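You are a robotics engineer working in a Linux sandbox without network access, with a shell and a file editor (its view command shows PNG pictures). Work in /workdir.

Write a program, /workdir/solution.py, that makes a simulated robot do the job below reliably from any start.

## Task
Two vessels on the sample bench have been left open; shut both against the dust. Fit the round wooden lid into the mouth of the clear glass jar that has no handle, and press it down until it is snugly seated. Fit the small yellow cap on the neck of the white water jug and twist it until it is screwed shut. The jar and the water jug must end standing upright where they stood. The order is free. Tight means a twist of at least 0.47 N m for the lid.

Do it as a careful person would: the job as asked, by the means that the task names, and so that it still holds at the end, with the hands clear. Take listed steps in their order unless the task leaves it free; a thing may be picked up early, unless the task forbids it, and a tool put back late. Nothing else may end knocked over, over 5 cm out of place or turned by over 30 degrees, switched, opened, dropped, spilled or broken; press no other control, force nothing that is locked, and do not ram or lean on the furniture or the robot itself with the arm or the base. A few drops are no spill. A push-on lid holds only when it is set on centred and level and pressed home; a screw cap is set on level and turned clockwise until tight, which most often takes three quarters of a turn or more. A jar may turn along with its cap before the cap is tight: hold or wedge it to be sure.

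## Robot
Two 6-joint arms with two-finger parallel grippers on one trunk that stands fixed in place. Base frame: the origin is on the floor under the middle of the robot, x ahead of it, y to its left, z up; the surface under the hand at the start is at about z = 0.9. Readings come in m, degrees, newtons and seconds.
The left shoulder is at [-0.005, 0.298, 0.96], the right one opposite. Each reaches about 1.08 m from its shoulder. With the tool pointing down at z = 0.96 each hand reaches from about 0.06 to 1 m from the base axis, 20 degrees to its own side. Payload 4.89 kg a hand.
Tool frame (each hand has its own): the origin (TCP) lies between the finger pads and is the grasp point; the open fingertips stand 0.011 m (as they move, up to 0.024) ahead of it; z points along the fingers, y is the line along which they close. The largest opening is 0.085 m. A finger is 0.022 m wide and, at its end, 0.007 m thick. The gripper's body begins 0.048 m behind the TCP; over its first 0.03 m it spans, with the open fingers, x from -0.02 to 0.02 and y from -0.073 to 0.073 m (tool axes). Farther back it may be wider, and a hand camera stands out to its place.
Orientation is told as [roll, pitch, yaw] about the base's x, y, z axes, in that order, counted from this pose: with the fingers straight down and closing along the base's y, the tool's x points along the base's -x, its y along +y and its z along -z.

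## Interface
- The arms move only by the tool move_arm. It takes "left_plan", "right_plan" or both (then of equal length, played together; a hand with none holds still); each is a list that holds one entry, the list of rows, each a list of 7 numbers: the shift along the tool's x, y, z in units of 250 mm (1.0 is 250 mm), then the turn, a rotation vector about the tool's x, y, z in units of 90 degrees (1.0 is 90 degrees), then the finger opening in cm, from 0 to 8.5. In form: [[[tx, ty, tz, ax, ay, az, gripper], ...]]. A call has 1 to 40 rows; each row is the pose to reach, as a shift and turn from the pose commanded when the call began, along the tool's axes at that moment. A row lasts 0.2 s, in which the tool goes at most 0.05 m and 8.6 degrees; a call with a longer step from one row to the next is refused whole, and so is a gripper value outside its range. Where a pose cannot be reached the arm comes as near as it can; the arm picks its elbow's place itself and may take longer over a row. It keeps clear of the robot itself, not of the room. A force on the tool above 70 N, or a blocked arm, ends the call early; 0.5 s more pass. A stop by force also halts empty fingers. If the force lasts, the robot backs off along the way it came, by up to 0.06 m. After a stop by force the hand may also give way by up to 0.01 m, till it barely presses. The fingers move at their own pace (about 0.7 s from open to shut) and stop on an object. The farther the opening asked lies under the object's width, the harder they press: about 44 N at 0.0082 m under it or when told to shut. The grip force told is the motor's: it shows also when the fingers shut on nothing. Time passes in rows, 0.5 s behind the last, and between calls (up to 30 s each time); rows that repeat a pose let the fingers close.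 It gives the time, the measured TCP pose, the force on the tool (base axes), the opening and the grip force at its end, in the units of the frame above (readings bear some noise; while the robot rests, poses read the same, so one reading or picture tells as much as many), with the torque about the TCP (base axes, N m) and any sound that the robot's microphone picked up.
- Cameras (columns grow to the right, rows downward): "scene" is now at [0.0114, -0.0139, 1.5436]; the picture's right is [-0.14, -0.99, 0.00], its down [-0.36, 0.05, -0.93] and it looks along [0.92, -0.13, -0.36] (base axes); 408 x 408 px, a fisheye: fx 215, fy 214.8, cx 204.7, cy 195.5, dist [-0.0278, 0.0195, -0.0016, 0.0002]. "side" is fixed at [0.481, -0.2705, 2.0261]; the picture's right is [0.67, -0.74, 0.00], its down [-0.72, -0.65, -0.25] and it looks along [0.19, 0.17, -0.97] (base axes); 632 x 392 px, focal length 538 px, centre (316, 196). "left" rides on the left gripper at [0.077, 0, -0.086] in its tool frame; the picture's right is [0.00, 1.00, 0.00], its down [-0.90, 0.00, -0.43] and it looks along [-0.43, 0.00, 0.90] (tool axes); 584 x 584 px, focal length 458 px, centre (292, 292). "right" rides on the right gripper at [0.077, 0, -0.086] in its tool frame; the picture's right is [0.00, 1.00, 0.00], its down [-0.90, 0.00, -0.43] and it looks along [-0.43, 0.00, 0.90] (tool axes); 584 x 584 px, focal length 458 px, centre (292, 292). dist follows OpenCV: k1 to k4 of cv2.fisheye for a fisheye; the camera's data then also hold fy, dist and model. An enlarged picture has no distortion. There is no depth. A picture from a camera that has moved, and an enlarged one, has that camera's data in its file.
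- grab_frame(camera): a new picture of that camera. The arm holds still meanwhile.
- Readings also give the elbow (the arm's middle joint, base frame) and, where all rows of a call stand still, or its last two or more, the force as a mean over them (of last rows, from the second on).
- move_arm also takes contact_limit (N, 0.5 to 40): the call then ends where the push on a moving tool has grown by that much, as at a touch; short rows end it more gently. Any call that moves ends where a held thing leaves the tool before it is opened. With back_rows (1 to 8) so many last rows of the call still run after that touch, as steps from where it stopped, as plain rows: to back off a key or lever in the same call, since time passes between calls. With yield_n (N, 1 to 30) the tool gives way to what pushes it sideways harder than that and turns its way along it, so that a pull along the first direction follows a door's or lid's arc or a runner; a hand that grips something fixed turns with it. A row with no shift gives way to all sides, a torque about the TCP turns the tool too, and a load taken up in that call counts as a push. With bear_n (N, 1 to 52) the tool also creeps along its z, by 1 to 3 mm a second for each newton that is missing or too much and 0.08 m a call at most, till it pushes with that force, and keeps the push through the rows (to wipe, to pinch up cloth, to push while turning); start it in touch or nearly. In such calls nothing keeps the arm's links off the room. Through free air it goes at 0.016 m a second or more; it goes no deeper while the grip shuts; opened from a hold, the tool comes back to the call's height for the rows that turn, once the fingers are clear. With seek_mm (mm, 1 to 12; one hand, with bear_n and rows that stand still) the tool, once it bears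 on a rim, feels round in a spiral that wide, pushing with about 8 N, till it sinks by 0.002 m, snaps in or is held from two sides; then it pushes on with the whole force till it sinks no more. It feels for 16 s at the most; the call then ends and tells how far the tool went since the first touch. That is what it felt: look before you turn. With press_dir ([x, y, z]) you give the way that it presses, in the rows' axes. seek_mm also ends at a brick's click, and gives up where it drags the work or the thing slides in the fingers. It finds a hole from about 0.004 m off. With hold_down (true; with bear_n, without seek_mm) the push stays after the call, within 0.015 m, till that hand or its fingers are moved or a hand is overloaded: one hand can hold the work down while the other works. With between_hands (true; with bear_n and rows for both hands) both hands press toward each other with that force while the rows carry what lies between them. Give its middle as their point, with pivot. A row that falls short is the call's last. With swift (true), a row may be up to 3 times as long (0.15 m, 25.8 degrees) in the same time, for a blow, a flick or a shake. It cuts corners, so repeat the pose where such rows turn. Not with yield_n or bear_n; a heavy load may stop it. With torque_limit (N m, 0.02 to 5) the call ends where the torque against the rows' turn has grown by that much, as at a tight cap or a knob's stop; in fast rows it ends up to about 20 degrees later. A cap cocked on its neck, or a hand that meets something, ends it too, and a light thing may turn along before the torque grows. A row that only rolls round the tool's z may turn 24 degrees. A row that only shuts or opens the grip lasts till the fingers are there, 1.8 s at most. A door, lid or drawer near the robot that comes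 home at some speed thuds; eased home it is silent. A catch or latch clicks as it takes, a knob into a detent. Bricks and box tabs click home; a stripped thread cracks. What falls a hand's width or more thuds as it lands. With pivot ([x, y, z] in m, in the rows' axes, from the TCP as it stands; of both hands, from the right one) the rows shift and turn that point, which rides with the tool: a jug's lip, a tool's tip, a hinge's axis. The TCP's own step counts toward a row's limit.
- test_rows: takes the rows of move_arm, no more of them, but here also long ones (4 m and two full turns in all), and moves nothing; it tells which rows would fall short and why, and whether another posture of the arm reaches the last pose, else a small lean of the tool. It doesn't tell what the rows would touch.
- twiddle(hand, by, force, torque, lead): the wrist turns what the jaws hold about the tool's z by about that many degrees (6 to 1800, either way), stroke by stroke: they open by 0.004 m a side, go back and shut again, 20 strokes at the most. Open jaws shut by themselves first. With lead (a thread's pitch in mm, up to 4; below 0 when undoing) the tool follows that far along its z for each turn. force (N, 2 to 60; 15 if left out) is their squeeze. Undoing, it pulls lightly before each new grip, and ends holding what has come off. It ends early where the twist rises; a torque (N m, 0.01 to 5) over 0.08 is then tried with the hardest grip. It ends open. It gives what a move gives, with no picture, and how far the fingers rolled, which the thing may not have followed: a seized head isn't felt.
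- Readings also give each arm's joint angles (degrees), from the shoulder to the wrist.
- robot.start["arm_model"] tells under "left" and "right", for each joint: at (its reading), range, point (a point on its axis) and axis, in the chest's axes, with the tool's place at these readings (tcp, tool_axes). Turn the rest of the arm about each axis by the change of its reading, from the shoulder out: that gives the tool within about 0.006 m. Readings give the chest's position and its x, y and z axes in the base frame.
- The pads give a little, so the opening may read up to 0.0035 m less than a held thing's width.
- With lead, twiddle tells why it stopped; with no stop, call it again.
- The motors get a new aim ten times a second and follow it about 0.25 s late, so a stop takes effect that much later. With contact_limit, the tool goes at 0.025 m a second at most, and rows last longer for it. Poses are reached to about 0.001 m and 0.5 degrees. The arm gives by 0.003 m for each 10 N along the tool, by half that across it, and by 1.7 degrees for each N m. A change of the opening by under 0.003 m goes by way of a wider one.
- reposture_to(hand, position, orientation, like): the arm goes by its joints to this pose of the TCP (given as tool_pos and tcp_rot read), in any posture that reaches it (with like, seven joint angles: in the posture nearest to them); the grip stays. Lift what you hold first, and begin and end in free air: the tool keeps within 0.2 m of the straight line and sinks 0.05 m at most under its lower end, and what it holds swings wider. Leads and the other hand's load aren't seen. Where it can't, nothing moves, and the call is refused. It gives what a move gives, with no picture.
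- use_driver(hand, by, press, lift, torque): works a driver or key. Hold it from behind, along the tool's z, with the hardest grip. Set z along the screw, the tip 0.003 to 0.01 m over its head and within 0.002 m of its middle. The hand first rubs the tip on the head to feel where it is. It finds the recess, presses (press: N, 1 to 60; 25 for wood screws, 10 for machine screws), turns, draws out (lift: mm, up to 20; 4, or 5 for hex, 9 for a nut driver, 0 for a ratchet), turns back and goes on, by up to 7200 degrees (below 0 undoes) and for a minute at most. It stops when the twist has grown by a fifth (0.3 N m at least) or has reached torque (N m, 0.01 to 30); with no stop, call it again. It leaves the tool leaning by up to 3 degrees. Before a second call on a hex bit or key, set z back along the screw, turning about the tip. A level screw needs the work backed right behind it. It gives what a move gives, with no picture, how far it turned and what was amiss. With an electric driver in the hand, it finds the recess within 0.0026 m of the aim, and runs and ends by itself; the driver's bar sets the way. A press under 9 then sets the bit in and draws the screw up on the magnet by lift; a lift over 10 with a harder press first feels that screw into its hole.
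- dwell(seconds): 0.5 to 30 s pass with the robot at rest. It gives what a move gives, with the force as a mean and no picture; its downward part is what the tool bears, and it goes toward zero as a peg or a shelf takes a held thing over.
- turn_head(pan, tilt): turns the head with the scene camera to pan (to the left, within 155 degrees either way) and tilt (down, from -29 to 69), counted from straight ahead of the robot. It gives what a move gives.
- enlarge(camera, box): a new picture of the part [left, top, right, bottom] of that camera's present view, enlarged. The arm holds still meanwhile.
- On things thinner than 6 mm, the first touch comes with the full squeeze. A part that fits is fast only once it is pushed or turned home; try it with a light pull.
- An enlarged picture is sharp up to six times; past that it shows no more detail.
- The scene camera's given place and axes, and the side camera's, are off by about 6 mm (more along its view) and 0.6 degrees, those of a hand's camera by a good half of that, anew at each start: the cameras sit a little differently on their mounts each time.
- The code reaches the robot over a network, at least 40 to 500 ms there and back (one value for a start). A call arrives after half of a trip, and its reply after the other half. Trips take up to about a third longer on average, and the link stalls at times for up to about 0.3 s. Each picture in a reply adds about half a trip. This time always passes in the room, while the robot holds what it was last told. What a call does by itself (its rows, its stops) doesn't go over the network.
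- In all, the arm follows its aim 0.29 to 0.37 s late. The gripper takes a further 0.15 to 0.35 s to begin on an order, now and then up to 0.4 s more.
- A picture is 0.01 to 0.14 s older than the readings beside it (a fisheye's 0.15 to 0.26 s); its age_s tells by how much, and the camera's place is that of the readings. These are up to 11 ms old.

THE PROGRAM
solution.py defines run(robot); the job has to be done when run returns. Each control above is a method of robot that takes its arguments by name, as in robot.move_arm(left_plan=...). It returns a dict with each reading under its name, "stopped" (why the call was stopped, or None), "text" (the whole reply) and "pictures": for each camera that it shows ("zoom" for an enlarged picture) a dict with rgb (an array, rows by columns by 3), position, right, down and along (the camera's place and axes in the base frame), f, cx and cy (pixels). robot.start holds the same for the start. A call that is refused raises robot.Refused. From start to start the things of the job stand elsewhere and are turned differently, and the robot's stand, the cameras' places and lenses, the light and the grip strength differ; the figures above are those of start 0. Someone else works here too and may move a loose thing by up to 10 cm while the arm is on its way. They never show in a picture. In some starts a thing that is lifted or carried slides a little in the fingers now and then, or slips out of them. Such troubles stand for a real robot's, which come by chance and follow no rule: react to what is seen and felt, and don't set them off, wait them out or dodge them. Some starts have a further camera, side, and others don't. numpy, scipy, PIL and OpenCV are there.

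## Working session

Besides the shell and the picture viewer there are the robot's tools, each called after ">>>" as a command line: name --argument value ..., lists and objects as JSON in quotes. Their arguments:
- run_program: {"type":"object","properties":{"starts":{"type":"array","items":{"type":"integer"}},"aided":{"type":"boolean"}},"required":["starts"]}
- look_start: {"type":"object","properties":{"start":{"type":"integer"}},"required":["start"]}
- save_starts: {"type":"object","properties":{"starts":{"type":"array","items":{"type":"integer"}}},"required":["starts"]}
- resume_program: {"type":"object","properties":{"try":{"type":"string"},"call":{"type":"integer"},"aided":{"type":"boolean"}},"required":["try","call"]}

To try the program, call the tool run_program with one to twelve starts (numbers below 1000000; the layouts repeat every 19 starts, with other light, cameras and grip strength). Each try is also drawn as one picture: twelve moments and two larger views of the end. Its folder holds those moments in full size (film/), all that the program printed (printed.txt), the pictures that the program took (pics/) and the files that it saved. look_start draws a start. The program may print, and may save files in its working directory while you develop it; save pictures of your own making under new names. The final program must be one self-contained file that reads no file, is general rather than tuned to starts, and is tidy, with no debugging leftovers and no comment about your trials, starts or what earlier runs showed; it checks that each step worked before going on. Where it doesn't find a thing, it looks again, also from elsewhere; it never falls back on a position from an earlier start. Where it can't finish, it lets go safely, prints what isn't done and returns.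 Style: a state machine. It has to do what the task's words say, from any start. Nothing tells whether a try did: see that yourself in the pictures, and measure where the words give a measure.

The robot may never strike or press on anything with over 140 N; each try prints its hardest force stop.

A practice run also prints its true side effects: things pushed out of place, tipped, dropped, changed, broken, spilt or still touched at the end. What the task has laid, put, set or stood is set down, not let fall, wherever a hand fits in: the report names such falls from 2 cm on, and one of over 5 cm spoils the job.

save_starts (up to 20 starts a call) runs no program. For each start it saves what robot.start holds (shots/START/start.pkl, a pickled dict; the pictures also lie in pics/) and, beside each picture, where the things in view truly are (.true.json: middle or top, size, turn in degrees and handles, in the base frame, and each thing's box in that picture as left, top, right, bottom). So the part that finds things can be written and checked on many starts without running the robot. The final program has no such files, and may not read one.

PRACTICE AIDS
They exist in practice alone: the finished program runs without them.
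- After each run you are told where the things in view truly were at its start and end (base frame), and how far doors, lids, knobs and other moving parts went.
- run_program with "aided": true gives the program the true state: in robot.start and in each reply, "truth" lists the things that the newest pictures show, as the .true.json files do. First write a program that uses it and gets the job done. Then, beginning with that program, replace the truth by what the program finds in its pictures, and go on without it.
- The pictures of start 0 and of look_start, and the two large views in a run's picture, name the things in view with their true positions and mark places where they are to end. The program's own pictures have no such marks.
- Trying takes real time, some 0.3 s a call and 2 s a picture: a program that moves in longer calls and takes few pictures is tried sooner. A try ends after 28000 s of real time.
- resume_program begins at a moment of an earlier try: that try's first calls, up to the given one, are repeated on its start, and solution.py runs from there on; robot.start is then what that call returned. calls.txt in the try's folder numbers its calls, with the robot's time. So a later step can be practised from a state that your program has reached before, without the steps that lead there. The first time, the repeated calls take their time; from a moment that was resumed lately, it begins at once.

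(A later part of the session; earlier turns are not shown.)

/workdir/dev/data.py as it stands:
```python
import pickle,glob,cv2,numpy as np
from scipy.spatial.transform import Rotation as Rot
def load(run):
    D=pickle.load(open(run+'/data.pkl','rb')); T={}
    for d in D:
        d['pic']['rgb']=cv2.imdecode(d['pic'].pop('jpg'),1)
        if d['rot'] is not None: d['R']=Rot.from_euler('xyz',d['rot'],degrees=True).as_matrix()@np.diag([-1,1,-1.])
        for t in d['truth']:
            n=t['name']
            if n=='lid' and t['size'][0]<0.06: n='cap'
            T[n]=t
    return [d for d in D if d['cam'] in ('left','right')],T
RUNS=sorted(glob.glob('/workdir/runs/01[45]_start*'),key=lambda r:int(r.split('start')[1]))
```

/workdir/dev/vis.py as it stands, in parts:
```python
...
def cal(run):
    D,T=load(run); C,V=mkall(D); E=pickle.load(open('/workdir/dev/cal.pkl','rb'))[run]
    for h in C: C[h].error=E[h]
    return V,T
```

```bash
cd /workdir; sed -n 1,330p src/p4.py
```

```text
# ---------------------------------------------------------------- the job

LID_OPENING, LID_LEAN, LID_GRIP, LID_SQUEEZE = 0.05, 12, 0.017, 12
CAP_OPENING = 0.062
RUN_DOWN_FORCE, SNUG = 18, 0.17
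TWIST_FORCE, TWIST_OPENING, TIGHT = 62, 0.036, 0.55
TIPPING_LEANS = (-55, 35)


def around_lid(place, foot, axis, gap):
    """Both hands, face to face along the axis, each with its fingertips this gap away from the lid's edge."""
    corner = np.array([-FINGER_HALF_WIDTH, 0, fingertip(LID_OPENING)])
    out = (np.sqrt(LID_RADIUS**2 - LID_OPENING**2 / 4) + gap) * heading(axis)
    centre = at(place, foot + LID_GRIP)
    return {"left": Pose.putting(corner, centre + out, axis - 180, LID_LEAN, LID_OPENING),
            "right": Pose.putting(corner, centre - out, axis, LID_LEAN, LID_OPENING)}


def around_cap(place, foot, yaw, lean, opening=CAP_OPENING):
    """The right hand with its pads beside the cap and the fingertips just above its lower edge."""
    grip = foot + 0.003 + FINGER_HALF_WIDTH * abs(np.sin(np.radians(lean))) + 0.007 * np.cos(np.radians(lean))
    return Pose.putting(np.array([0, 0, fingertip(2 * CAP_RADIUS) - 0.007]), at(place, grip), yaw, lean, opening)


def lowest_edge(opening, lean):
    """The point of the tool that is midway between where the fingertips meet a level top."""
    return np.array([FINGER_HALF_WIDTH * np.sign(lean), 0, fingertip(opening)])


def looking_at(hand, target, yaw, distance):
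    """The steepest pose in reach that has the target in the clear part of the hand camera's picture."""
    for lean in range(-10, 45, 5):
        pose = Pose.putting(np.array([0.077 - 0.3 * distance, 0, 0.954 * distance - 0.086]), target, yaw, lean, OPEN)
        pose = pose.raised(TRAVEL_HEIGHT + 0.02)
        if Arm(hand, pose).reaches:
            break
    return pose


class Job:
    """The state machine: each state does one step, checks it, and returns the next state."""

    ROUNDS, PATIENCE = 6, 6
    VESSEL = {"lid": "jar", "cap": "jug"}
    SURVEY = ({"left": Pose((0.42, 0.14, BENCH + 0.37), (0, -8, 0), OPEN),
               "right": Pose((0.54, -0.22, BENCH + 0.38), (0, -14, 0), OPEN)},
              {"left": Pose((0.54, 0.15, BENCH + 0.37), (0, 20, 55), OPEN),
               "right": Pose((0.57, -0.22, BENCH + 0.38), (0, 15, -55), OPEN)},
              {"left": Pose((0.53, 0.28, BENCH + 0.37), (0, 0, -75), OPEN),
               "right": Pose((0.6, -0.31, BENCH + 0.37), (0, 0, 75), OPEN)})
    ELSEWHERE = ({"left": (0.5, 0.35), "right": (0.5, -0.1)}, {"left": (0.5, 0.05), "right": (0.55, -0.42)},
                 {"left": (0.78, 0.15), "right": (0.8, -0.4)}, {"left": (0.65, 0.35), "right": (0.8, -0.1)})

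    def __init__(self, robot):
        self.arms = Arms(robot)
        self.views = [self.arms.look(hand, robot.start) for hand in HANDS]
        self.room, self.unvisited = None, []
        self.task, self.patience = "lid", self.PATIENCE
        self.rounds = dict.fromkeys(self.VESSEL, self.ROUNDS)
        self.on_vessel, self.done, self.troubles = set(), set(), {}
        self.resting_place = None
        self.axis = self.gap = None
        self.yaw = self.lean = self.grip = self.upside_down = self.neck_confirmed = None
        self.grip_force, self.best_twists = 35.0, []

    def run(self):
        state = self.survey
        while state:
            try:
                state = state()
            except (Trouble, self.arms.robot.Refused) as trouble:
                state = self.note(trouble)
        for task, vessel in self.VESSEL.items():
            print(f"The {vessel} is shut." if task in self.done else
                  f"Not done: the {vessel} is not shut with its {task}; {self.troubles.get(task, 'it was not tried')}.")

    def again(self, state, why):
        """Goes back to an earlier state, so long as this has not happened too often in the round."""
        self.patience -= 1
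        if self.patience < 0:
            raise Trouble(why)
        return state

    def note(self, trouble):
        """A trouble ends the present task's round; the state that clears up after it follows."""
        self.troubles[self.task] = str(trouble)
        self.rounds[self.task] -= 1
        return self.let_go if self.rounds[self.task] > -3 else None

    def open_tasks(self):
        return [task for task, rounds in self.rounds.items() if task not in self.done and rounds > 0]

    def missing(self, task):
        return [name for name in (task, self.VESSEL[task]) if name not in {*self.room.places, *self.on_vessel}]

    def next_task(self):
        if not self.open_tasks():
            return self.retire
        self.task, self.patience = self.open_tasks()[0], self.PATIENCE
        if self.missing(self.task):
            raise Trouble(f"the {self.missing(self.task)[0]} was not found")
        if self.task == "lid":
            return self.press_lid if "lid" in self.on_vessel else self.reach_for_lid
        return self.run_cap_down if "cap" in self.on_vessel else self.reach_for_cap

    def retire(self):
        self.arms.travel(REST)

    def let_go(self):
        """Sets down whatever is held, and lifts the hands clear."""
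        if self.resting_place:
            self.set_down()
        for hand in HANDS:
            self.arms.unload(hand)
        if self.arms.aim["right"].opening == SHUT and self.arms.pose("right").opening > 0.01:
            self.arms.set_opening(["right"], CAP_OPENING)
        self.arms.rise(HANDS)
        return self.survey if self.open_tasks() else self.retire

    def set_down(self):
        """Brings what is held to its resting place, lowers it till it touches, and opens the hands."""
        arms, station, self.resting_place = self.arms, self.resting_place, None
        if max(apart(arms.aim[hand].place, pose.place) for hand, pose in station.items()) > 0.015:
            height = max(TRAVEL_HEIGHT - 0.025, *(arms.aim[hand].place[2] for hand in station))
            arms.move({hand: arms.aim[hand].raised(height) for hand in station}, step=0.01)
            if len(station) == 2:
                arms.move(*self.lid_way(self.room.places["lid"], BENCH + 0.205, station["right"].angles[2]), step=0.01)
            else:
                arms.move({hand: pose.raised(height) for hand, pose in station.items()}, step=0.02)
        if not arms.move({hand: pose.shifted(0.012 * UP) for hand, pose in station.items()}, contact_limit=6):
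            arms.touch({hand: pose.shifted(-0.004 * UP) for hand, pose in station.items()})
        arms.set_opening(station, OPEN if len(station) == 2 else CAP_OPENING)

    # ------------------------------------------------------------ looking round

    def survey(self):
        self.views = [] if self.room else self.views
        for station in self.SURVEY:
            self.arms.travel(station)
            self.views += [self.arms.look(hand) for hand in HANDS]
        if not self.room:
            calibrate(list(self.arms.cameras.values()), self.views)
        self.unvisited = list(self.ELSEWHERE)
        return self.find_things

    def look_elsewhere(self):
        self.arms.travel({hand: looking_at(hand, at(place, BENCH), Arm.bearing(hand, np.array(place)), 0.45)
                          for hand, place in self.unvisited.pop(0).items()})
        self.views += [self.arms.look(hand) for hand in HANDS]
        return self.find_things

    def find_things(self):
        found = {}
        for name, shape, least in (("jar", JAR, 0.4), ("measuring jug", MEASURING_JUG, 0.4), ("cap", cap_at(BENCH), 0.25),
                                   ("lid", lid_at(BENCH), 0.35), ("lid on jar", lid_at(LID_SEAT), 0.35)):
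            place, evidence = shape.search(self.views)
            if evidence > least:
                found[name] = (evidence, shape.refine(self.views, place))
        for rivals, distance in ((("lid", "lid on jar"), np.inf), (("jar", "measuring jug"), 0.08)):
            if {*rivals} <= {*found} and apart(*(found[name][1] for name in rivals)) < distance:
                del found[min(rivals, key=lambda name: found[name][0])]
        self.on_vessel = set()
        if "lid on jar" in found:
            found["jar"] = found.pop("lid on jar")
            self.on_vessel.add("lid")
        self.room = Room(self.views, {name: place for name, (_, place) in found.items()})
        self.find_jug()
        if self.unvisited and any(self.missing(task) for task in self.open_tasks()):
            return self.look_elsewhere
        return self.next_task

    def find_jug(self):
        """Looks closely at each white thing in turn, till one has the jug's mouth or the cap on top."""
        self.arms.travel({"left": REST["left"]})
        for guess in [place for place in JUG.peaks(self.views, 0.03) if self.room.inland(place) > 0][:4]:
            close = self.look_at_jug(guess, OPEN, lambda: self.arms.look("right"))
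            for shape in (cap_at(CAP_SEAT), MOUTH):
                place, evidence = shape.search(close, guess, 0.13)
                if evidence > 0.45:
                    if shape is not MOUTH:
                        self.on_vessel.add("cap")
                        self.room.places.pop("cap", None)
                    self.room = Room(self.views + close, {**self.room.places, "jug": shape.refine(close, place)})
                    return

    def look_at_jug(self, place, opening, look):
        """Two close views from above."""
        views = []
        for aside in (-30, 30):
            pose = looking_at("right", at(place, MOUTH_TOP - 0.02), Arm.bearing("right", place) + aside, 0.28)
            self.arms.travel({"right": pose.opened(opening)})
            views.append(look())
        return views

    def spot(self, name, shape, views):
        """Finds a thing again near its last place; tells how far it has moved."""
        before = self.room.places[name]
        place, evidence = shape.search(views, before, 0.13)
        if evidence < 0.35:
            raise Trouble(f"the {name} was not seen near its place")
        self.room.places[name] = shape.refine(views, place)
        return apart(before, self.room.places[name])

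    def still_there(self, name, shape, views):
        place = self.room.places[name]
        return shape.search(views, place, 0.004)[1] > max(0.75 * shape.search(views, place, 0.13)[1], 0.3)

    # ------------------------------------------------------------ the lid

    def lid_axes(self, place, foot):
        """The ease of holding the lid at this place and height, by axis."""
        but = ["lid"] if foot == BENCH else ["lid", "jar"]
        return {axis: self.room.ease(around_lid(place, foot, axis, 0.008), but)
                if within_reach(around_lid(place, BENCH + 0.215, axis, 0.008)) else -1.0
                for axis in np.arange(-10, 200, 2.5)}

    def over_lid(self, foot, *places):
        """The hand that best puts its shut fingertips on the lid's middle at these places, the fingertips, its poses."""
        options = []
        for hand, lean, aside in itertools.product(HANDS, (0, 15, 30), range(-90, 91, 15)):
            tips, yaw = lowest_edge(SHUT, lean), Arm.bearing(hand, places[0]) + aside
            poses = [Pose.putting(tips, at(place, foot + LID_HEIGHT), yaw, lean, SHUT) for place in places]
            ease = min(self.room.ease({hand: pose}, ["lid" if foot == BENCH else "jar"]) for pose in poses)
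            if ease > 0 and within_reach({hand: poses[0].raised(TRAVEL_HEIGHT)}):
                options.append((ease - lean / 100 - abs(aside) / 1000, hand, tips, poses))
        if not options:
            raise Trouble("there is no room for a hand over the lid")
        return max(options, key=lambda option: option[0])[1:]

    def hover_alone(self, hand, pose):
        other = HANDS[hand == "left"]
        self.arms.travel({other: REST[other]})
        self.arms.travel({hand: pose.raised(TRAVEL_HEIGHT)})

    def touch_top(self, hand, pose):
        """Lowers the fingertips onto a top that should lie at this pose; tells how much higher it lies."""
        self.arms.go({hand: pose.shifted(0.016 * UP)}, contact_limit=4)
        if not self.arms.touch({hand: pose.shifted(-0.01 * UP)}):
            raise Trouble(f"the {self.task} was not felt under the fingertips")
        return self.arms.pose(hand).place[2] - pose.place[2]

    def reach_for_lid(self):
        arms, places = self.arms, self.room.places
        eases, at_jar = self.lid_axes(places["lid"], BENCH), self.lid_axes(places["jar"], LID_SEAT)
        self.axis = max(eases, key=lambda axis: eases[axis] + 0.1 * at_jar[axis])
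        if eases[self.axis] < 0.1:
            return self.again(self.slide_lid, "there is no room for both hands at the lid")
        arms.travel(around_lid(places["lid"], BENCH + 0.215, self.axis, 0.008))
        if self.spot("lid", lid_at(BENCH), [arms.look(hand) for hand in HANDS]) > 0.008:
            return self.again(self.reach_for_lid, "the lid kept moving")
        return self.grasp_lid

    def slide_lid(self):
        """Draws the lid along the bench under one hand's fingertips, to where both hands fit round it."""
        arms, room, lid = self.arms, self.room, self.room.places["lid"]
        targets = []
        for distance, way in itertools.product((0.025, 0.05, 0.08, 0.12), circle(12)):
            path = at(lid, BENCH + 0.012) + np.linspace(0.25, 1, 6)[:, None] * distance * way
            if room.inland(path[-1]) > LID_RADIUS + 0.02 and room.clearance(path, LID_RADIUS, ["lid"])[0] > 0.003:
                targets.append((max(self.lid_axes(path[-1], BENCH).values()), distance, path[-1, :2]))
        ease, _, target = max(targets, key=lambda target: target[0] - 3 * target[1], default=(0, 0, lid))
        if ease < 0.2:
            raise Trouble("there is no room for both hands near the lid")
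        hand, tips, (start, end) = self.over_lid(BENCH, lid, target)
        self.hover_alone(hand, start)
        if self.spot("lid", lid_at(BENCH), [arms.look(hand)]) > 0.008:
            return self.reach_for_lid
        self.touch_top(hand, start)
        arms.bear(hand, tips, 8)
        arms.go({hand: arms.aim[hand].shifted(end.place - start.place)}, step=0.004, contact_limit=14)
        arms.rise([hand])
        self.spot("lid", lid_at(BENCH), [arms.look(hand)])
        return self.reach_for_lid

    def grasp_lid(self):
        arms, lid = self.arms, self.room.places["lid"]
        arms.go(around_lid(lid, BENCH + 0.07, self.axis, 0.008), contact_limit=4)
        if not self.still_there("lid", lid_at(BENCH), [arms.look(hand) for hand in HANDS]):
            arms.rise(HANDS)
            self.spot("lid", lid_at(BENCH), [arms.look(hand) for hand in HANDS])
            return self.again(self.reach_for_lid, "the lid kept moving")
        self.close_on_lid(lid, BENCH, 0.007)
        self.resting_place = around_lid(lid, BENCH, self.axis, self.gap)
        self.shift_lid(lid, BENCH + 0.205, self.axis)
        return self.hover_lid

    def close_on_lid(self, place, foot, gap):
        arms = self.arms
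        arms.go(around_lid(place, foot + 0.02, self.axis, gap), contact_limit=4)
        arms.go(around_lid(place, foot, self.axis, gap), step=0.003, contact_limit=4)
        for self.gap in np.arange(-0.003, -0.0095, -0.001):
            arms.go(around_lid(place, foot, self.axis, self.gap), step=0.002, rest=3)
            if self.squeeze() > LID_SQUEEZE:
                return
        raise Trouble("the lid was not felt between the hands")

    def squeeze(self):
        return (self.arms.force("left") - self.arms.force("right")) @ heading(self.axis) / 2

    def lid_way(self, place, foot, axis):
        """The stations that carry the lid straight to a place, while the hands turn about it."""
        middle = (self.arms.aim["left"].place + self.arms.aim["right"].place) / 2
        start = np.append(middle - UP * around_lid(middle, 0, 0, 0)["left"].place, self.arms.aim["right"].angles[2])
        way = np.linspace(start, (place[0], place[1], foot, axis), int(abs(axis - start[3]) / 2) + 2)[1:]
        return [around_lid((x, y), z, angle, self.gap) for x, y, z, angle in way]

    def shift_lid(self, place, foot, axis):
        stopped = self.arms.move(*self.lid_way(place, foot, axis), step=0.01, rest=3)
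        self.axis = axis
        if self.squeeze() < 3:
            self.resting_place = None
            raise Trouble("the lid slipped from the hands")
        if stopped:
            raise Trouble("the hands were stopped while they carried the lid")

    def jar_axis(self):
        eases = self.lid_axes(self.room.places["jar"], LID_SEAT)
        axis = max(eases, key=lambda axis: eases[axis] - abs(axis - (self.axis or 0)) / 300)
        if eases[axis] < 0:
            raise Trouble("there is no room for both hands at the jar")
        return axis

    def spot_jar_under_lid(self, foot):
        views = [self.arms.look(hand) for hand in HANDS]
        for view in views:
            view.hide(drum(self.room.places["jar"], LID_RADIUS, foot, foot + LID_HEIGHT))
        return self.spot("jar", JAR, views)
```

```bash
cd /workdir; sed -n 330,640p src/p4.py; cat dev/hook.py
```

```text
    def hover_lid(self):
        axis = self.jar_axis()
        for foot in (BENCH + 0.205, JAR_TOP + 0.012):
            jar = self.room.places["jar"]
            self.shift_lid(jar, foot, axis)
            if self.spot_jar_under_lid(foot) > 0.006:
                self.shift_lid(jar, BENCH + 0.205, axis)
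                return self.again(self.hover_lid, "the jar kept moving")
        return self.seat_lid

    def seat_lid(self):
        """Lowers the lid in small steps; wherever it bears on the rim, it is moved away from that side."""
        arms, jar, foot = self.arms, self.room.places["jar"], JAR_TOP + 0.003
        self.shift_lid(jar, foot, self.axis)
        aim = 2 * jar - np.mean([arms.pose(hand).place[:2] for hand in HANDS], axis=0)
        for _ in range(30):
            foot -= 0.0015
            self.shift_lid(aim, foot, self.axis)
            if sum(arms.force(hand)[2] for hand in HANDS) > 3:
                if foot < LID_SEAT + 0.002:
                    return self.release_lid
                torque = sum(arms.torque(hand, arms.pose(hand).local(at(aim, foot))) for hand in HANDS)
                side = np.cross(UP, torque)[:2]
                foot += 0.003
                self.shift_lid(aim, foot, self.axis)
                aim = aim - 0.0015 * side / np.linalg.norm(side)
            if foot < LID_SEAT - 0.006 or apart(aim, jar) > 0.012:
                break
        self.shift_lid(aim, BENCH + 0.205, self.axis)
        return self.again(self.hover_lid, "the lid did not go into the jar's mouth")

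    def release_lid(self):
        self.resting_place = None
        self.arms.set_opening(HANDS, OPEN)
        self.arms.rise(HANDS)
        self.room.places.pop("lid", None)
        self.on_vessel.add("lid")
        return self.press_lid

    def press_lid(self):
        arms = self.arms
        hand, tips, (pose,) = self.over_lid(LID_SEAT, self.room.places["jar"])
        self.hover_alone(hand, pose)
        if self.spot("jar", lid_at(LID_SEAT), [arms.look(hand)]) > 0.007:
            return self.again(self.press_lid, "the jar kept moving")
        proud = self.touch_top(hand, pose)
        if proud < 0.003:
            for force in (15, 35, 35):
                arms.bear(hand, tips, force)
            proud = arms.pose(hand).place[2] - pose.place[2]
            arms.unload(hand)
        arms.rise([hand])
        if proud > 0.002:
            return self.again(self.centre_lid, "the lid did not go home in the jar")
        self.done.add("lid")
        return self.next_task

    def centre_lid(self):
        """Closes both hands round the jar's middle, so that a lid that has caught on the rim drops in."""
        self.axis = self.jar_axis()
        self.arms.travel(around_lid(self.room.places["jar"], BENCH + 0.215, self.axis, 0.014))
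        self.spot_jar_under_lid(JAR_TOP)
        self.close_on_lid(self.room.places["jar"], LID_SEAT + 0.004, 0.014)
        return self.release_lid

    # ------------------------------------------------------------ the cap

    def swing(self, pose_at):
        """The widest run of yaws, from high to low, over which the right hand fits at the jug."""
        middle = round(Arm.bearing("right", self.room.places["jug"]))
        runs = [[]]
        for yaw in range(middle + 55, middle - 56, -5):
            pose = pose_at(yaw)
            if within_reach({"right": pose.shifted(0.045 * UP)}) and self.room.ease({"right": pose}, ["jug", "cap"]) > 0:
                runs[-1].append(yaw)
            else:
                runs.append([])
        widest = max(runs, key=len) or [middle]
        return widest[0], widest[-1]

    def cap_swing(self, lean):
        return self.swing(lambda yaw: around_cap(self.room.places["jug"], CAP_SEAT, yaw, lean))

    def suits_jug(self, lean):
        return all(np.subtract(*self.cap_swing(lean + slid)) >= 20 for slid in (-6, 6))

    def check_grip(self):
        if abs(self.arms.pose("right").opening - 2 * CAP_RADIUS) > 0.004:
            self.resting_place = None
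            raise Trouble("the cap is not in the fingers")

    def close_on_cap(self):
        self.arms.set_opening(["right"], SHUT)
        self.check_grip()
        self.grip_force = self.arms.readings["right_grip_force"]

    def reach_for_cap(self):
        arms, places = self.arms, self.room.places
        arms.travel({"left": REST["left"]})
        arms.travel({"right": looking_at("right", at(places["cap"], BENCH), Arm.bearing("right", places["cap"]), 0.38)})
        view = arms.look("right")
        if self.spot("cap", cap_at(BENCH), [view]) > 0.03:
            return self.again(self.reach_for_cap, "the cap kept moving")
        self.upside_down = upside_down(view, places["cap"])
        merits = {}
        for lean in (22, 28, 34, 40, 12, 0, -15):
            merit = 0.9 * self.suits_jug(lean) - abs(lean - 22) / 80
            for yaw in range(-110, 170, 5):
                pose = around_cap(places["cap"], BENCH, yaw, lean)
                ease = self.room.ease({"right": pose}, ["cap"])
                if ease > -0.3 and within_reach({"right": pose.raised(TRAVEL_HEIGHT)}):
                    merits[yaw, lean] = merit + ease - abs(yaw - 20) / 1000
        if not merits:
            raise Trouble("there is no room for the hand at the cap")
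        self.yaw, self.lean = max(merits, key=merits.get)
        return self.grasp_cap

    def grasp_cap(self):
        arms, cap = self.arms, self.room.places["cap"]
        pose = around_cap(cap, BENCH, self.yaw, self.lean)
        arms.travel({"right": pose.raised(TRAVEL_HEIGHT)})
        arms.go({"right": pose.shifted(0.05 * UP)}, contact_limit=4)
        if not self.still_there("cap", cap_at(BENCH), [arms.look("right")]):
            return self.again(self.reach_for_cap, "the cap kept moving")
        self.lower_round_cap(pose)
        self.grip = Grip(arms.look("right"), at(cap, BENCH))
        self.resting_place, self.neck_confirmed = {"right": arms.aim["right"]}, False
        if self.upside_down or not self.suits_jug(self.lean):
            return self.again(self.park_cap, "the cap could not be taken the right way up")
        return self.hover_cap

    def lower_round_cap(self, pose):
        self.arms.go({"right": pose.shifted(0.026 * UP)}, contact_limit=4)
        self.arms.go({"right": pose}, step=0.003, contact_limit=4)
        self.close_on_cap()

    def park_cap(self):
        """Sets the cap down at the nearest place where the hand can lean either way over it."""
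        room, cap = self.room, self.room.places["cap"]
        options = []
        for place in cap + box(*[np.linspace(-0.21, 0.21, 15)] * 2, (0,))[:, :2]:
            if room.inland(place) > 0.06 and room.clearance(at(place, BENCH + 0.03)[None], 0.05, ["cap"])[0] > 0:
                for yaw in range(-60, 130, 20):
                    poses = [around_cap(place, BENCH, yaw, lean) for lean in (*TIPPING_LEANS, -10)]
                    if all(within_reach({"right": pose.raised(TRAVEL_HEIGHT)}) for pose in poses):
                        ease = min(room.ease({"right": pose}, ["cap"]) for pose in poses)
                        options.append((ease - 2 * apart(place, cap), ease, yaw, place))
        _, ease, self.yaw, place = max(options, key=lambda option: option[0], default=(0, 0, 0, cap))
        if ease <= 0:
            raise Trouble("there is no clear place for the cap")
        if apart(place, cap) > 0.015:
            self.resting_place = {"right": self.grip.holding(place, BENCH, self.yaw)}
            room.places["cap"] = place
        self.set_down()
        return self.turn_cap_over if self.upside_down else self.reach_for_cap

    def turn_cap_over(self):
        """Tips the cap onto its side, takes it afresh, and tips it on by another quarter turn."""
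        arms, places = self.arms, self.room.places
        arms.travel({"right": looking_at("right", at(places["cap"], BENCH), self.yaw, 0.38)})
        if self.spot("cap", cap_at(BENCH), [arms.look("right")]) > 0.015:
            return self.reach_for_cap
        back, forward = (around_cap(places["cap"], BENCH, self.yaw, lean, SHUT) for lean in TIPPING_LEANS)

        def on_side(flat, turn):
            middle = flat.local(at(places["cap"], BENCH + CAP_HEIGHT / 2))
            return flat.turned(middle, (0, turn, 0)).shifted((CAP_RADIUS - CAP_HEIGHT / 2) * UP)

        arms.travel({"right": back.raised(TRAVEL_HEIGHT).opened(CAP_OPENING)})
        arms.go({"right": back.shifted(0.03 * UP).opened(CAP_OPENING)}, contact_limit=4)
        for start, end in ((back, on_side(back, -90)), (on_side(forward, 90), forward)):
            arms.go({"right": start.opened(CAP_OPENING)}, step=0.004, contact_limit=6)
            self.close_on_cap()
            self.resting_place = {"right": end}
            arms.go({"right": start.shifted(0.02 * UP)}, {"right": end.shifted(0.016 * UP)}, step=0.01)
            self.check_grip()
            self.set_down()
        return self.reach_for_cap

    def look_past_cap(self):
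        self.check_grip()
        view = self.arms.look("right")
        self.grip.follow(view)
        return view

    def hover_cap(self):
        arms, places = self.arms, self.room.places
        arms.rise(["right"])
        self.look_past_cap()
        first, last = self.cap_swing(self.grip.lean)
        if first == last:
            raise Trouble("the cap cannot be held level over the jug")
        arms.travel({"right": self.grip.holding(places["jug"], NECK_TOP + 0.045, (first + last) / 2)})
        if self.still_there("jug", MOUTH, [self.look_past_cap()]) or self.neck_confirmed:
            return self.set_cap
        return self.again(self.look_for_neck, "the jug kept moving")

    def look_for_neck(self):
        self.neck_confirmed = self.spot("jug", MOUTH, self.look_at_jug(self.room.places["jug"], SHUT, self.look_past_cap)) < 0.005
        return self.hover_cap

    def set_cap(self):
        arms, places = self.arms, self.room.places

        def foot():
            return arms.pose("right").point(self.grip.foot)

        pose = self.grip.holding(places["jug"], CAP_SEAT, arms.aim["right"].angles[2])
        touched = (arms.move({"right": pose.shifted(0.04 * UP)}, {"right": pose.shifted(0.025 * UP)}, contact_limit=4)
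                   or arms.touch({"right": pose.shifted(-0.008 * UP)}))
        if touched and foot()[2] > CAP_SEAT + 0.009:
            arms.feel_in("right")
        self.check_grip()
        if not touched or abs(foot()[2] - CAP_SEAT - 0.002) > 0.007:
            return self.again(self.look_for_neck, "the cap did not go over the jug's neck")
        places["jug"], self.resting_place = foot()[:2], None
        del places["cap"]
        self.on_vessel.add("cap")
        arms.set_opening(["right"], CAP_OPENING)
        return self.run_cap_down

    def over_jug(self, pose):
        """Holds the hand a little above a pose at the cap on the jug; tells whether the cap is still there."""
        arms, above = self.arms, pose.shifted(0.04 * UP).opened(CAP_OPENING)
        if apart(arms.aim["right"].place, pose.place) > 0.03:
            self.hover_alone("right", pose)
        else:
            arms.rise(["right"], above.place[2])
        arms.go({"right": above})
        views = [arms.look("right")]
        return self.still_there("jug", cap_at(CAP_SEAT), views) or self.spot("jug", cap_at(CAP_SEAT), views) < 0.008

    def run_cap_down(self):
        """Turns the cap in the grip, stroke by stroke, till it is snug; bearing down keeps the jug from turning."""
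        arms, places = self.arms, self.room.places
        lean = max((22, 28, 34, 40), key=lambda lean: np.subtract(*self.cap_swing(lean)) - lean)
        first, last = self.cap_swing(lean)
        if first - last < 30:
            raise Trouble("the jug is out of the hand's reach")
        if not self.over_jug(around_cap(places["jug"], CAP_SEAT, first, lean)):
            return self.again(self.run_cap_down, "the jug kept moving")
        pose = around_cap(places["jug"], CAP_SEAT, first, lean)
        pivot, steps = pose.local(at(places["jug"], CAP_SEAT)), round((first - last) / 15)
        self.lower_round_cap(pose)
        for _ in range(800 // (first - last)):
            arms.bear("right", pivot, RUN_DOWN_FORCE)
            for _ in range(steps):
                arms.bear("right", pivot, RUN_DOWN_FORCE, (first - last) / steps)
                snug = arms.torque("right", pivot)[2] > SNUG
                if snug:
                    break
            self.check_grip()
            arms.unload("right")
            places["jug"] = arms.pose("right").point(pivot)[:2]
            arms.set_opening(["right"], CAP_OPENING)
            if snug:
                return self.tighten_cap
            arms.go(*({"right": around_cap(places["jug"], CAP_SEAT, yaw, lean)} for yaw in range(last, first + 1, 5)))
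            self.close_on_cap()
        raise Trouble("the cap turned without drawing tight")

    def tighten_cap(self):
        """Presses both fingertips on the cap's top, which also pins the jug, and turns till the twist is there."""
        arms, places = self.arms, self.room.places

        def on_top(yaw, lean):
            opening = TWIST_OPENING - 0.165 * np.cos(np.radians(lean)) / self.grip_force
            return Pose.putting(lowest_edge(opening, lean), at(places["jug"], CAP_SEAT + CAP_HEIGHT), yaw, lean, opening)

        swings = {lean: self.swing(lambda yaw: on_top(yaw, lean)) for lean in (20, 30, 40)}
        lean = max(swings, key=lambda lean: min(np.subtract(*swings[lean]), 60) - lean)
        first, last = swings[lean]
        first = min(first, max(Arm.bearing("right", places["jug"]) + 25, last + 50))
        if not self.over_jug(on_top(first, lean)):
            return self.again(self.tighten_cap, "the jug kept moving")
        pose = on_top(first, lean)
        if abs(self.touch_top("right", pose)) > 0.006:
            raise Trouble("the cap does not sit on the jug's neck")
        tips = lowest_edge(pose.opening, lean)
        middle = arms.pose("right").point(tips)
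        for force in (25, 48, TWIST_FORCE, TWIST_FORCE):
            self.twist(tips, middle, force, 0)
        twists = [0.0]
        while arms.aim["right"].angles[2] > last and arms.pose("right").opening < TWIST_OPENING + 0.0045:
            twists.append(self.twist(tips, middle, TWIST_FORCE, 5))
            if twists[-1] > TIGHT + 0.07 or max(twists) > max(twists[-1], 0.4):
                break
        arms.unload("right")
        arms.rise(["right"], pose.place[2] + 0.04)
        self.best_twists.append(max(twists))
        if max(self.best_twists) < max(TIGHT - 0.015 * (len(self.best_twists) - 1), 0.5):
            return self.again(self.tighten_cap if max(twists) > SNUG else self.run_cap_down,
                              f"its twist came to only {max(self.best_twists):.2f} N m")
        self.done.add("cap")
        return self.next_task

    def twist(self, tips, middle, force, turn):
        """One step of pressing and turning, with the fingertips kept level and across the cap; gives the twist."""
        arms = self.arms
        pose = arms.pose("right")
        across = heading(pose.angles[2] + 90)
        shift = ((arms.force("right") - force * UP) * (0.0002, 0.0002, 0.0005)
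                 + 0.6 * ((middle - pose.point(tips)) @ across) * across)
        if arms.adjust("right", tips, shift, (-0.7 * pose.angles[0], 0, -turn), rate=3, rest=0 if turn else 2):
            raise Trouble("the hand was stopped while it pressed on the cap")
        return arms.torque("right", tips)[2]


def run(robot):
    Job(robot).run()


# ---- development hook
import pickle as _pk, traceback as _tb, time as _time, functools as _ft
_LOG=open('log.txt','w'); _DATA=[]; _T={}
np.set_printoptions(precision=4,suppress=True,linewidth=200)
def _log(*a): print(*a,file=_LOG,flush=True)
def _say(*a): print(*a); _log(*a)
def _truth(r):
    o={}
    for t in r.get('truth') or []:
        n={'sample jar':'jar','deionised water jug':'jug'}.get(t['name'],t['name'])
        if n=='lid' and t['size'][0]<0.06: n='cap'
        if n in ('jar','jug','lid','cap'): o[n]=t
    return o
class _R:
    def __init__(s,r): s._r=r; s.start=r.start; s.Refused=r.Refused; s.last=r.start; s.n=0; _T.update(_truth(r.start))
    def __getattr__(s,k):
        def f(**kw):
            r=getattr(s._r,k)(**kw); s.n+=1
            if k=='grab_frame':
                h=kw['camera']; p=dict(r['pictures'][h]); p['jpg']=cv2.imencode('.png',p.pop('rgb'))[1]; l=s.last; t=_truth(r); _T.update(t)
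                _DATA.append(dict(tag=str(s.n),state=_T.get('state'),cam=h,pic=p,truth=r.get('truth') or [],pos=l[h+'_tool_pos'],rot=l[h+'_tcp_rot'],w=l[h+'_width'],all={x:l[x] for x in l if x.endswith(('_pos','_rot','_width'))}))
                _log('  #%d look'%s.n,h,*['%s %s y%s t%s'%(n,x['centre'],x['yaw'],x['tilt']) for n,x in t.items()])
            elif 'left_tool_pos' in r:
                s.last=r; ex=[l[:110] for l in r['text'].split('\n') if not l.startswith(('clock','left','right','chest','head'))]
                _log('  #%d t%.0f'%(s.n,r['clock']),*['%s %s %s F%s T%s w%s g%s'%(h[0].upper(),r[h+'_tool_pos'],r[h+'_tcp_rot'],r[h+'_contact_force'],r[h+'_ft_torque'],r[h+'_width'],r[h+'_grip_force']) for h in HANDS if h+'_plan' in kw],ex or '')
                for l in ex:
                    if 'heard' in l or 'left the' in l: _say('   #%d'%s.n,l)
            return r
        return f
def _wrap(cls,name,after):
    f=getattr(cls,name)
    @_ft.wraps(f)
    def g(self,*a,**k):
        r=f(self,*a,**k); after(self,a,r); return r
    setattr(cls,name,g)
def _state(name):
    f=getattr(Job,name)
    def g(self):
        _T['state']=name; _log('==',name,'#%d'%self.arms.robot.n); print(name+'#%d'%self.arms.robot.n,end=' ')
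        return f(self)
    setattr(Job,name,g)
for _n,_f in list(vars(Job).items()):
    if callable(_f) and _f.__code__.co_argcount==1 and _n not in ('run','open_tasks','squeeze','check_grip','look_past_cap','next_task','jar_axis','close_on_cap','find_jug'): _state(_n)
def _e(n,p): return np.round((p[:2]-_T[n]['centre'][:2])*1000,1) if n in _T else np.round(p,4)
_wrap(Job,'spot',lambda s,a,r:_log('   spot',a[0],'moved %.1f'%(r*1000),'err',_e(a[0],s.room.places[a[0]])))
_wrap(Round,'search',lambda s,a,r:_log('   search',s.colour.__name__,'%.3f'%s.heights[0],r[0],'%.2f'%r[1]))
_wrap(Job,'note',lambda s,a,r:_say('\nTROUBLE',a[0]))
_wrap(Job,'again',lambda s,a,r:_say('\nAGAIN',a[1]))
_wrap(Job,'touch_top',lambda s,a,r:_say('(top %.1f)'%(r*1000)))
_wrap(Arms,'feel_in',lambda s,a,r:_say('(seek)'))
_wrap(Grip,'__init__',lambda s,a,r:_log('   grip',s.foot*1000,s.lean,s.seen))
def _gf(s,a,r):
    c=a[0].pose.point(s.foot)+0.011*UP
    _log('   follow',s.foot*1000,'%.1f'%s.lean,'err',(c-_T['cap']['centre'])*1000 if 'cap' in _T else '')
_wrap(Grip,'follow',_gf)
def _tw(s,a,r):
    _log('   twist %.2f'%r); _T.setdefault('tw',[]).append(round(float(r),2))
_wrap(Job,'twist',_tw)
def run(robot):
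    R=_R(robot); t=_time.process_time()
    for h in HANDS:
        p=dict(robot.start['pictures'][h]); p['jpg']=cv2.imencode('.png',p.pop('rgb'))[1]; l=robot.start
        _DATA.append(dict(tag='0',state='start',cam=h,pic=p,truth=l.get('truth') or [],pos=l[h+'_tool_pos'],rot=l[h+'_tcp_rot'],w=l[h+'_width']))
    try:
        j=Job(R); j.run()
        print('twists',_T.get('tw',[])[-8:],'cpu %.0f'%(_time.process_time()-t))
        _pk.dump({h:c.error for h,c in j.arms.cameras.items()},open('cal.pkl','wb'))
    except Exception:
        _say(_tb.format_exc()[-900:])
    _pk.dump(_DATA,open('data.pkl','wb'))
```

```bash
cd /workdir; cat xb.sh dev/xbase.py dev/x12.py dev/lz.py; sed -n 1,30p dev/vis.py; ls runs | tail -30; ls dev
```

```text
#!/bin/bash
cd /workdir; cat src/p[0-9].py dev/xbase.py dev/$1.py > solution.py; python3 -m py_compile solution.py

np.set_printoptions(precision=3,suppress=True,linewidth=200)
def xarms(robot):
    a=Arms.__new__(Arms); a.robot=robot; a.readings=robot.start
    a.aim={h:a.pose(h) for h in HANDS}
    a.cameras={h:Camera(robot.grab_frame(camera=h)['pictures'][h],a.pose(h)) for h in HANDS}
    return a
def truth(robot,cam='right'):
    o={}
    for t in robot.grab_frame(camera=cam)['truth']:
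        n={'sample jar':'jar','deionised water jug':'jug'}.get(t['name'],t['name'])
        if n=='lid' and t['size'][0]<0.06: n='cap'
        o[n]=t
    return o
def ts(T,*names): return ' '.join('%s %s y%s t%s'%(n,T[n]['centre'],T[n]['yaw'],T[n]['tilt']) for n in names if n in T)
import pickle
def pinch(middle,axis,half,roll=0,lean=12):
    corner=np.array([-FINGER_HALF_WIDTH,0,fingertip(SHUT)]); o={}
    for h in HANDS:
        s=SIDE[h]; ang=Rotation.from_euler('yx',(-lean,-s*roll),degrees=True).as_euler('xyz',degrees=True)+(0,0,axis-90-90*s)
        p=Pose(middle+s*half*heading(axis),ang,SHUT); o[h]=p.shifted(-p.axes@corner)
    return o
def run(robot):
    a=xarms(robot); T=truth(robot,'left'); c=np.array(T['lid']['centre'])
    P={k:np.array(T[k]['centre'][:2]) for k in ('jar','jug')}
    ax=90; al,ac=heading(ax),heading(ax+90)
    def rep(tag,look=True):
        f=(a.force('left')-a.force('right'))/2; s=a.force('left')+a.force('right')
        print(tag,'sq %.1f sh %.1f up %.1f'%(f@al,f@ac,f[2]),'sum ac %.1f z %.1f'%(s@ac,s[2]),(a.readings['stopped'] or '')[:60],ts(truth(robot,'left'),'lid') if look else '')
        return f@al
    ax=75; al,ac=heading(ax),heading(ax+90)
    R0,R1=-45,60
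    mid=at(c,BENCH+0.017); half=0.05
    for r in (R0,R1): print(r,{h:(Arm(h,p).reaches,Arm(h,p).hand_points()[:,2].min().round(3),p.point((0,0,-0.24))) for h,p in pinch(mid,ax,half,r).items()})
    a.travel(pinch(mid+0.25*UP,ax,half+0.008)); a.go(pinch(mid+0.1*UP,ax,half+0.008,R0),contact_limit=5); a.go(pinch(mid+0.02*UP,ax,half+0.008,R0),contact_limit=4); a.go(pinch(mid,ax,half+0.008,R0),step=0.003,contact_limit=4)
    for g in np.arange(-0.002,-0.012,-0.0015):
        a.move(pinch(mid,ax,half+g,R0),step=0.002,rest=3)
        if rep('close',False)>13: break
    half+=g; rep('closed')
    a.move(pinch(mid+0.05*UP,ax,half,R0),step=0.006,rest=3); rep('lift')
    for rs in (range(R0,10,5),range(10,R1+1,5)):
        a.move(*[pinch(mid+0.05*UP,ax,half,r) for r in rs],turn=12,rest=3); rep('roll')
    def arc(phi):
        p=np.radians(phi); return max(0.05*np.cos(p)+0.008*np.sin(p),0.046*np.cos(p)+0.008*np.sin(p)),0.05*(1-np.sin(p))
    for phi in (15,22,30,40,50,60,70,80,90):
        z,x=arc(phi)
        a.move(pinch(at(mid,BENCH+z-0.001)+(x-arc(15)[1])*ac,ax,half,R1-(phi-15)*0.6),step=0.003,rest=3); rep('arc %d'%phi)
    end=at(mid,BENCH+z)+(x-arc(15)[1])*ac
    a.move(pinch(end,ax,0.06,15),step=0.003,rest=3); a.rise(HANDS); rep('done')
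    D=[]
    for st in Job.SURVEY+({h:p for h,p in around_lid(end,BENCH+0.215,ax,0.008).items()},):
        a.travel(st)
        for h in HANDS:
            r=robot.grab_frame(camera=h); p=dict(r['pictures'][h]); p['jpg']=cv2.imencode('.png',p.pop('rgb'))[1]; l=a.readings
            D.append(dict(tag=str(len(D)),state='survey',cam=h,pic=p,truth=r['truth'],pos=l[h+'_tool_pos'],rot=l[h+'_tcp_rot'],w=l[h+'_width']))
    pickle.dump(D,open('data.pkl','wb'))
from vis import *
NM={'sample jar':'jar','deionised water jug':'jug'}
def views(run,want=lambda d:True):
    run=glob.glob('/workdir/runs/'+run+'*')[0] if not run.startswith('/') else run
    D=pickle.load(open(run+'/data.pkl','rb')); E=pickle.load(open(run+'/cal.pkl','rb')); C={}; L={}
    for d in D:
        pose=Pose(d['pos'],d['rot'],d['w'])
        if d['cam'] not in C: C[d['cam']]=Camera(d['pic'],pose); C[d['cam']].error=E[d['cam']]
        T={('cap' if t['name']=='lid' and t['size'][0]<0.06 else NM.get(t['name'],t['name'])):t for t in d['truth']}; L.update(T); d['T']=T
        if not want(d): continue
        rgb=cv2.imdecode(d['pic']['jpg'],1); v=View(C[d['cam']],pose,rgb); v.rgb=rgb; v.T=T; v.L=dict(L); v.state=d['state']; v.hand=d['cam']; v.n=int(d['tag']); v.tag=run.split('start')[1]+d['cam'][0]+d['tag']
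        if 'all' in d:
            o=HANDS[d['cam']=='left']; P=Arm(o,Pose(d['all'][o+'_tool_pos'],d['all'][o+'_tcp_rot'],d['all'][o+'_width'])).hand_points()
            if ((P-v.place)@v.axes[2]).min()>0.02: v.hide(P)
        yield v
def crop(v,c,r,size=160,img=None,text=''):
    c=np.array(c); m=v.project(c); s=r*458/np.linalg.norm(v.place-c)
    im=cv2.resize(cv2.getRectSubPix(v.rgb if img is None else img,(int(2*s),int(2*s)),tuple(map(float,m))),(size,size),interpolation=cv2.INTER_CUBIC)
    cv2.putText(im,v.tag+' '+text,(3,12),0,0.45,(255,0,0),1); return im[...,::-1]
def save(ims,cols): cv2.imwrite('/workdir/v/a.png',mont(ims,cols,None))
NEW=('030_start57','030_start58','037_start60','037_start61','037_start62','037_start65')
import glob
exec(''.join(open(f).read() for f in sorted(glob.glob('/workdir/src/p[0-9].py'))))
from data import load,RUNS
from mont import mont
import time,sys
np.set_printoptions(precision=2,suppress=True,linewidth=160)
import pickle
def mkall(D):
    C={}; V=[]
    for d in D:
        pose=Pose(d['pos'],d['rot'],d['w'])
        if d['cam'] not in C: C[d['cam']]=Camera(d['pic'],pose)
        v=View(C[d['cam']],pose,d['pic']['rgb']); v.rgb=d['pic']['rgb']; v.hand=d['cam']; v.tag=d['cam'][0]+d['tag']; V.append(v)
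    return C,V
def cal(run):
    D,T=load(run); C,V=mkall(D); E=pickle.load(open('/workdir/dev/cal.pkl','rb'))[run]
    for h in C: C[h].error=E[h]
    return V,T
023_start2
024_start2
025_start2
026_start2
027_start2
028_start2
029_start2
030_start57
030_start58
031_start57
032_start57
033_start57
034_start57
035_start57
036_start2
037_start60
037_start61
037_start62
037_start65
038_start63
038_start64
038_start66
038_start67
038_start68
038_start69
038_start70
038_start79
039_start69
040_start64
041_start64
c1.py
c10.py
c2.py
c3.py
c4.py
c5.py
c6.py
c7.py
c8.py
c9.py
cache.py
cal.pkl
data.py
e1.py
e10.py
e11.py
e2.py
e3.py
e4.py
e5.py
e6.py
e7.py
e8.py
e9.py
g1.py
g2.py
g3.py
g4.py
h1.py
h2.py
h3.py
h4.py
h5.py
h6.py
h7.py
h8.py
h9.py
hook.py
i1.py
lib0.py
lz.py
mont.py
show.py
vis.py
x1.py
x10.py
x11.py
x12.py
x2.py
x3.py
x4.py
x5.py
x6.py
x7.py
x8.py
x9.py
xbase.py
xt.py
```

```bash
cd /workdir/dev; cat data.py | head -30; cat > l1.py <<'E'
from lz import *
import os
for run in sorted(glob.glob('/workdir/runs/0[34]*')):
    if not os.path.exists(run+'/data.pkl'): continue
    D=pickle.load(open(run+'/data.pkl','rb')); last=None; out=[]
    for d in D:
        for t in d['truth']:
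            if t['name']=='lid':
                n='cap' if t['size'][0]<0.06 else 'lid'
                if d.get('state') in('survey','look_elsewhere') and t['tilt']>3: out.append((n,int(d['tag']),t['tilt'],tuple(t['centre'])))
    seen={}
    for n,tag,tilt,c in out: seen.setdefault((n,round(tilt),tuple(np.round(c,2))),[]).append(tag)
    print(run[-12:],os.path.exists(run+'/cal.pkl'),{(k[0],k[1],float(k[2][2])):(v[0],v[-1]) for k,v in seen.items()})
E
python3 l1.py
```

```text
import pickle,glob,cv2,numpy as np
from scipy.spatial.transform import Rotation as Rot
def load(run):
    D=pickle.load(open(run+'/data.pkl','rb')); T={}
    for d in D:
        d['pic']['rgb']=cv2.imdecode(d['pic'].pop('jpg'),1)
        if d['rot'] is not None: d['R']=Rot.from_euler('xyz',d['rot'],degrees=True).as_matrix()@np.diag([-1,1,-1.])
        for t in d['truth']:
            n=t['name']
            if n=='lid' and t['size'][0]<0.06: n='cap'
            T[n]=t
    return [d for d in D if d['cam'] in ('left','right')],T
RUNS=sorted(glob.glob('/workdir/runs/01[45]_start*'),key=lambda r:int(r.split('start')[1]))
/030_start57 True {}
/030_start58 True {('cap', 180, 0.91): (77, 84)}
/037_start60 True {}
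/037_start61 True {('lid', 14, 1.07): (220, 227), ('lid', 27, 1.08): (90, 129), ('lid', 26, 1.08): (155, 194), ('lid', 35, 1.08): (253, 724), ('cap', 180, 0.91): (445, 449)}
/037_start62 True {}
/037_start65 True {}
/038_start63 True {}
/038_start64 True {}
/038_start66 True {}
/038_start67 True {}
/038_start68 True {}
/038_start69 True {('lid', 14, 1.07): (32, 47), ('lid', 12, 1.07): (165, 180), ('lid', 11, 1.07): (676, 691)}
/038_start70 True {}
/038_start79 True {}
/041_start64 True {}
```

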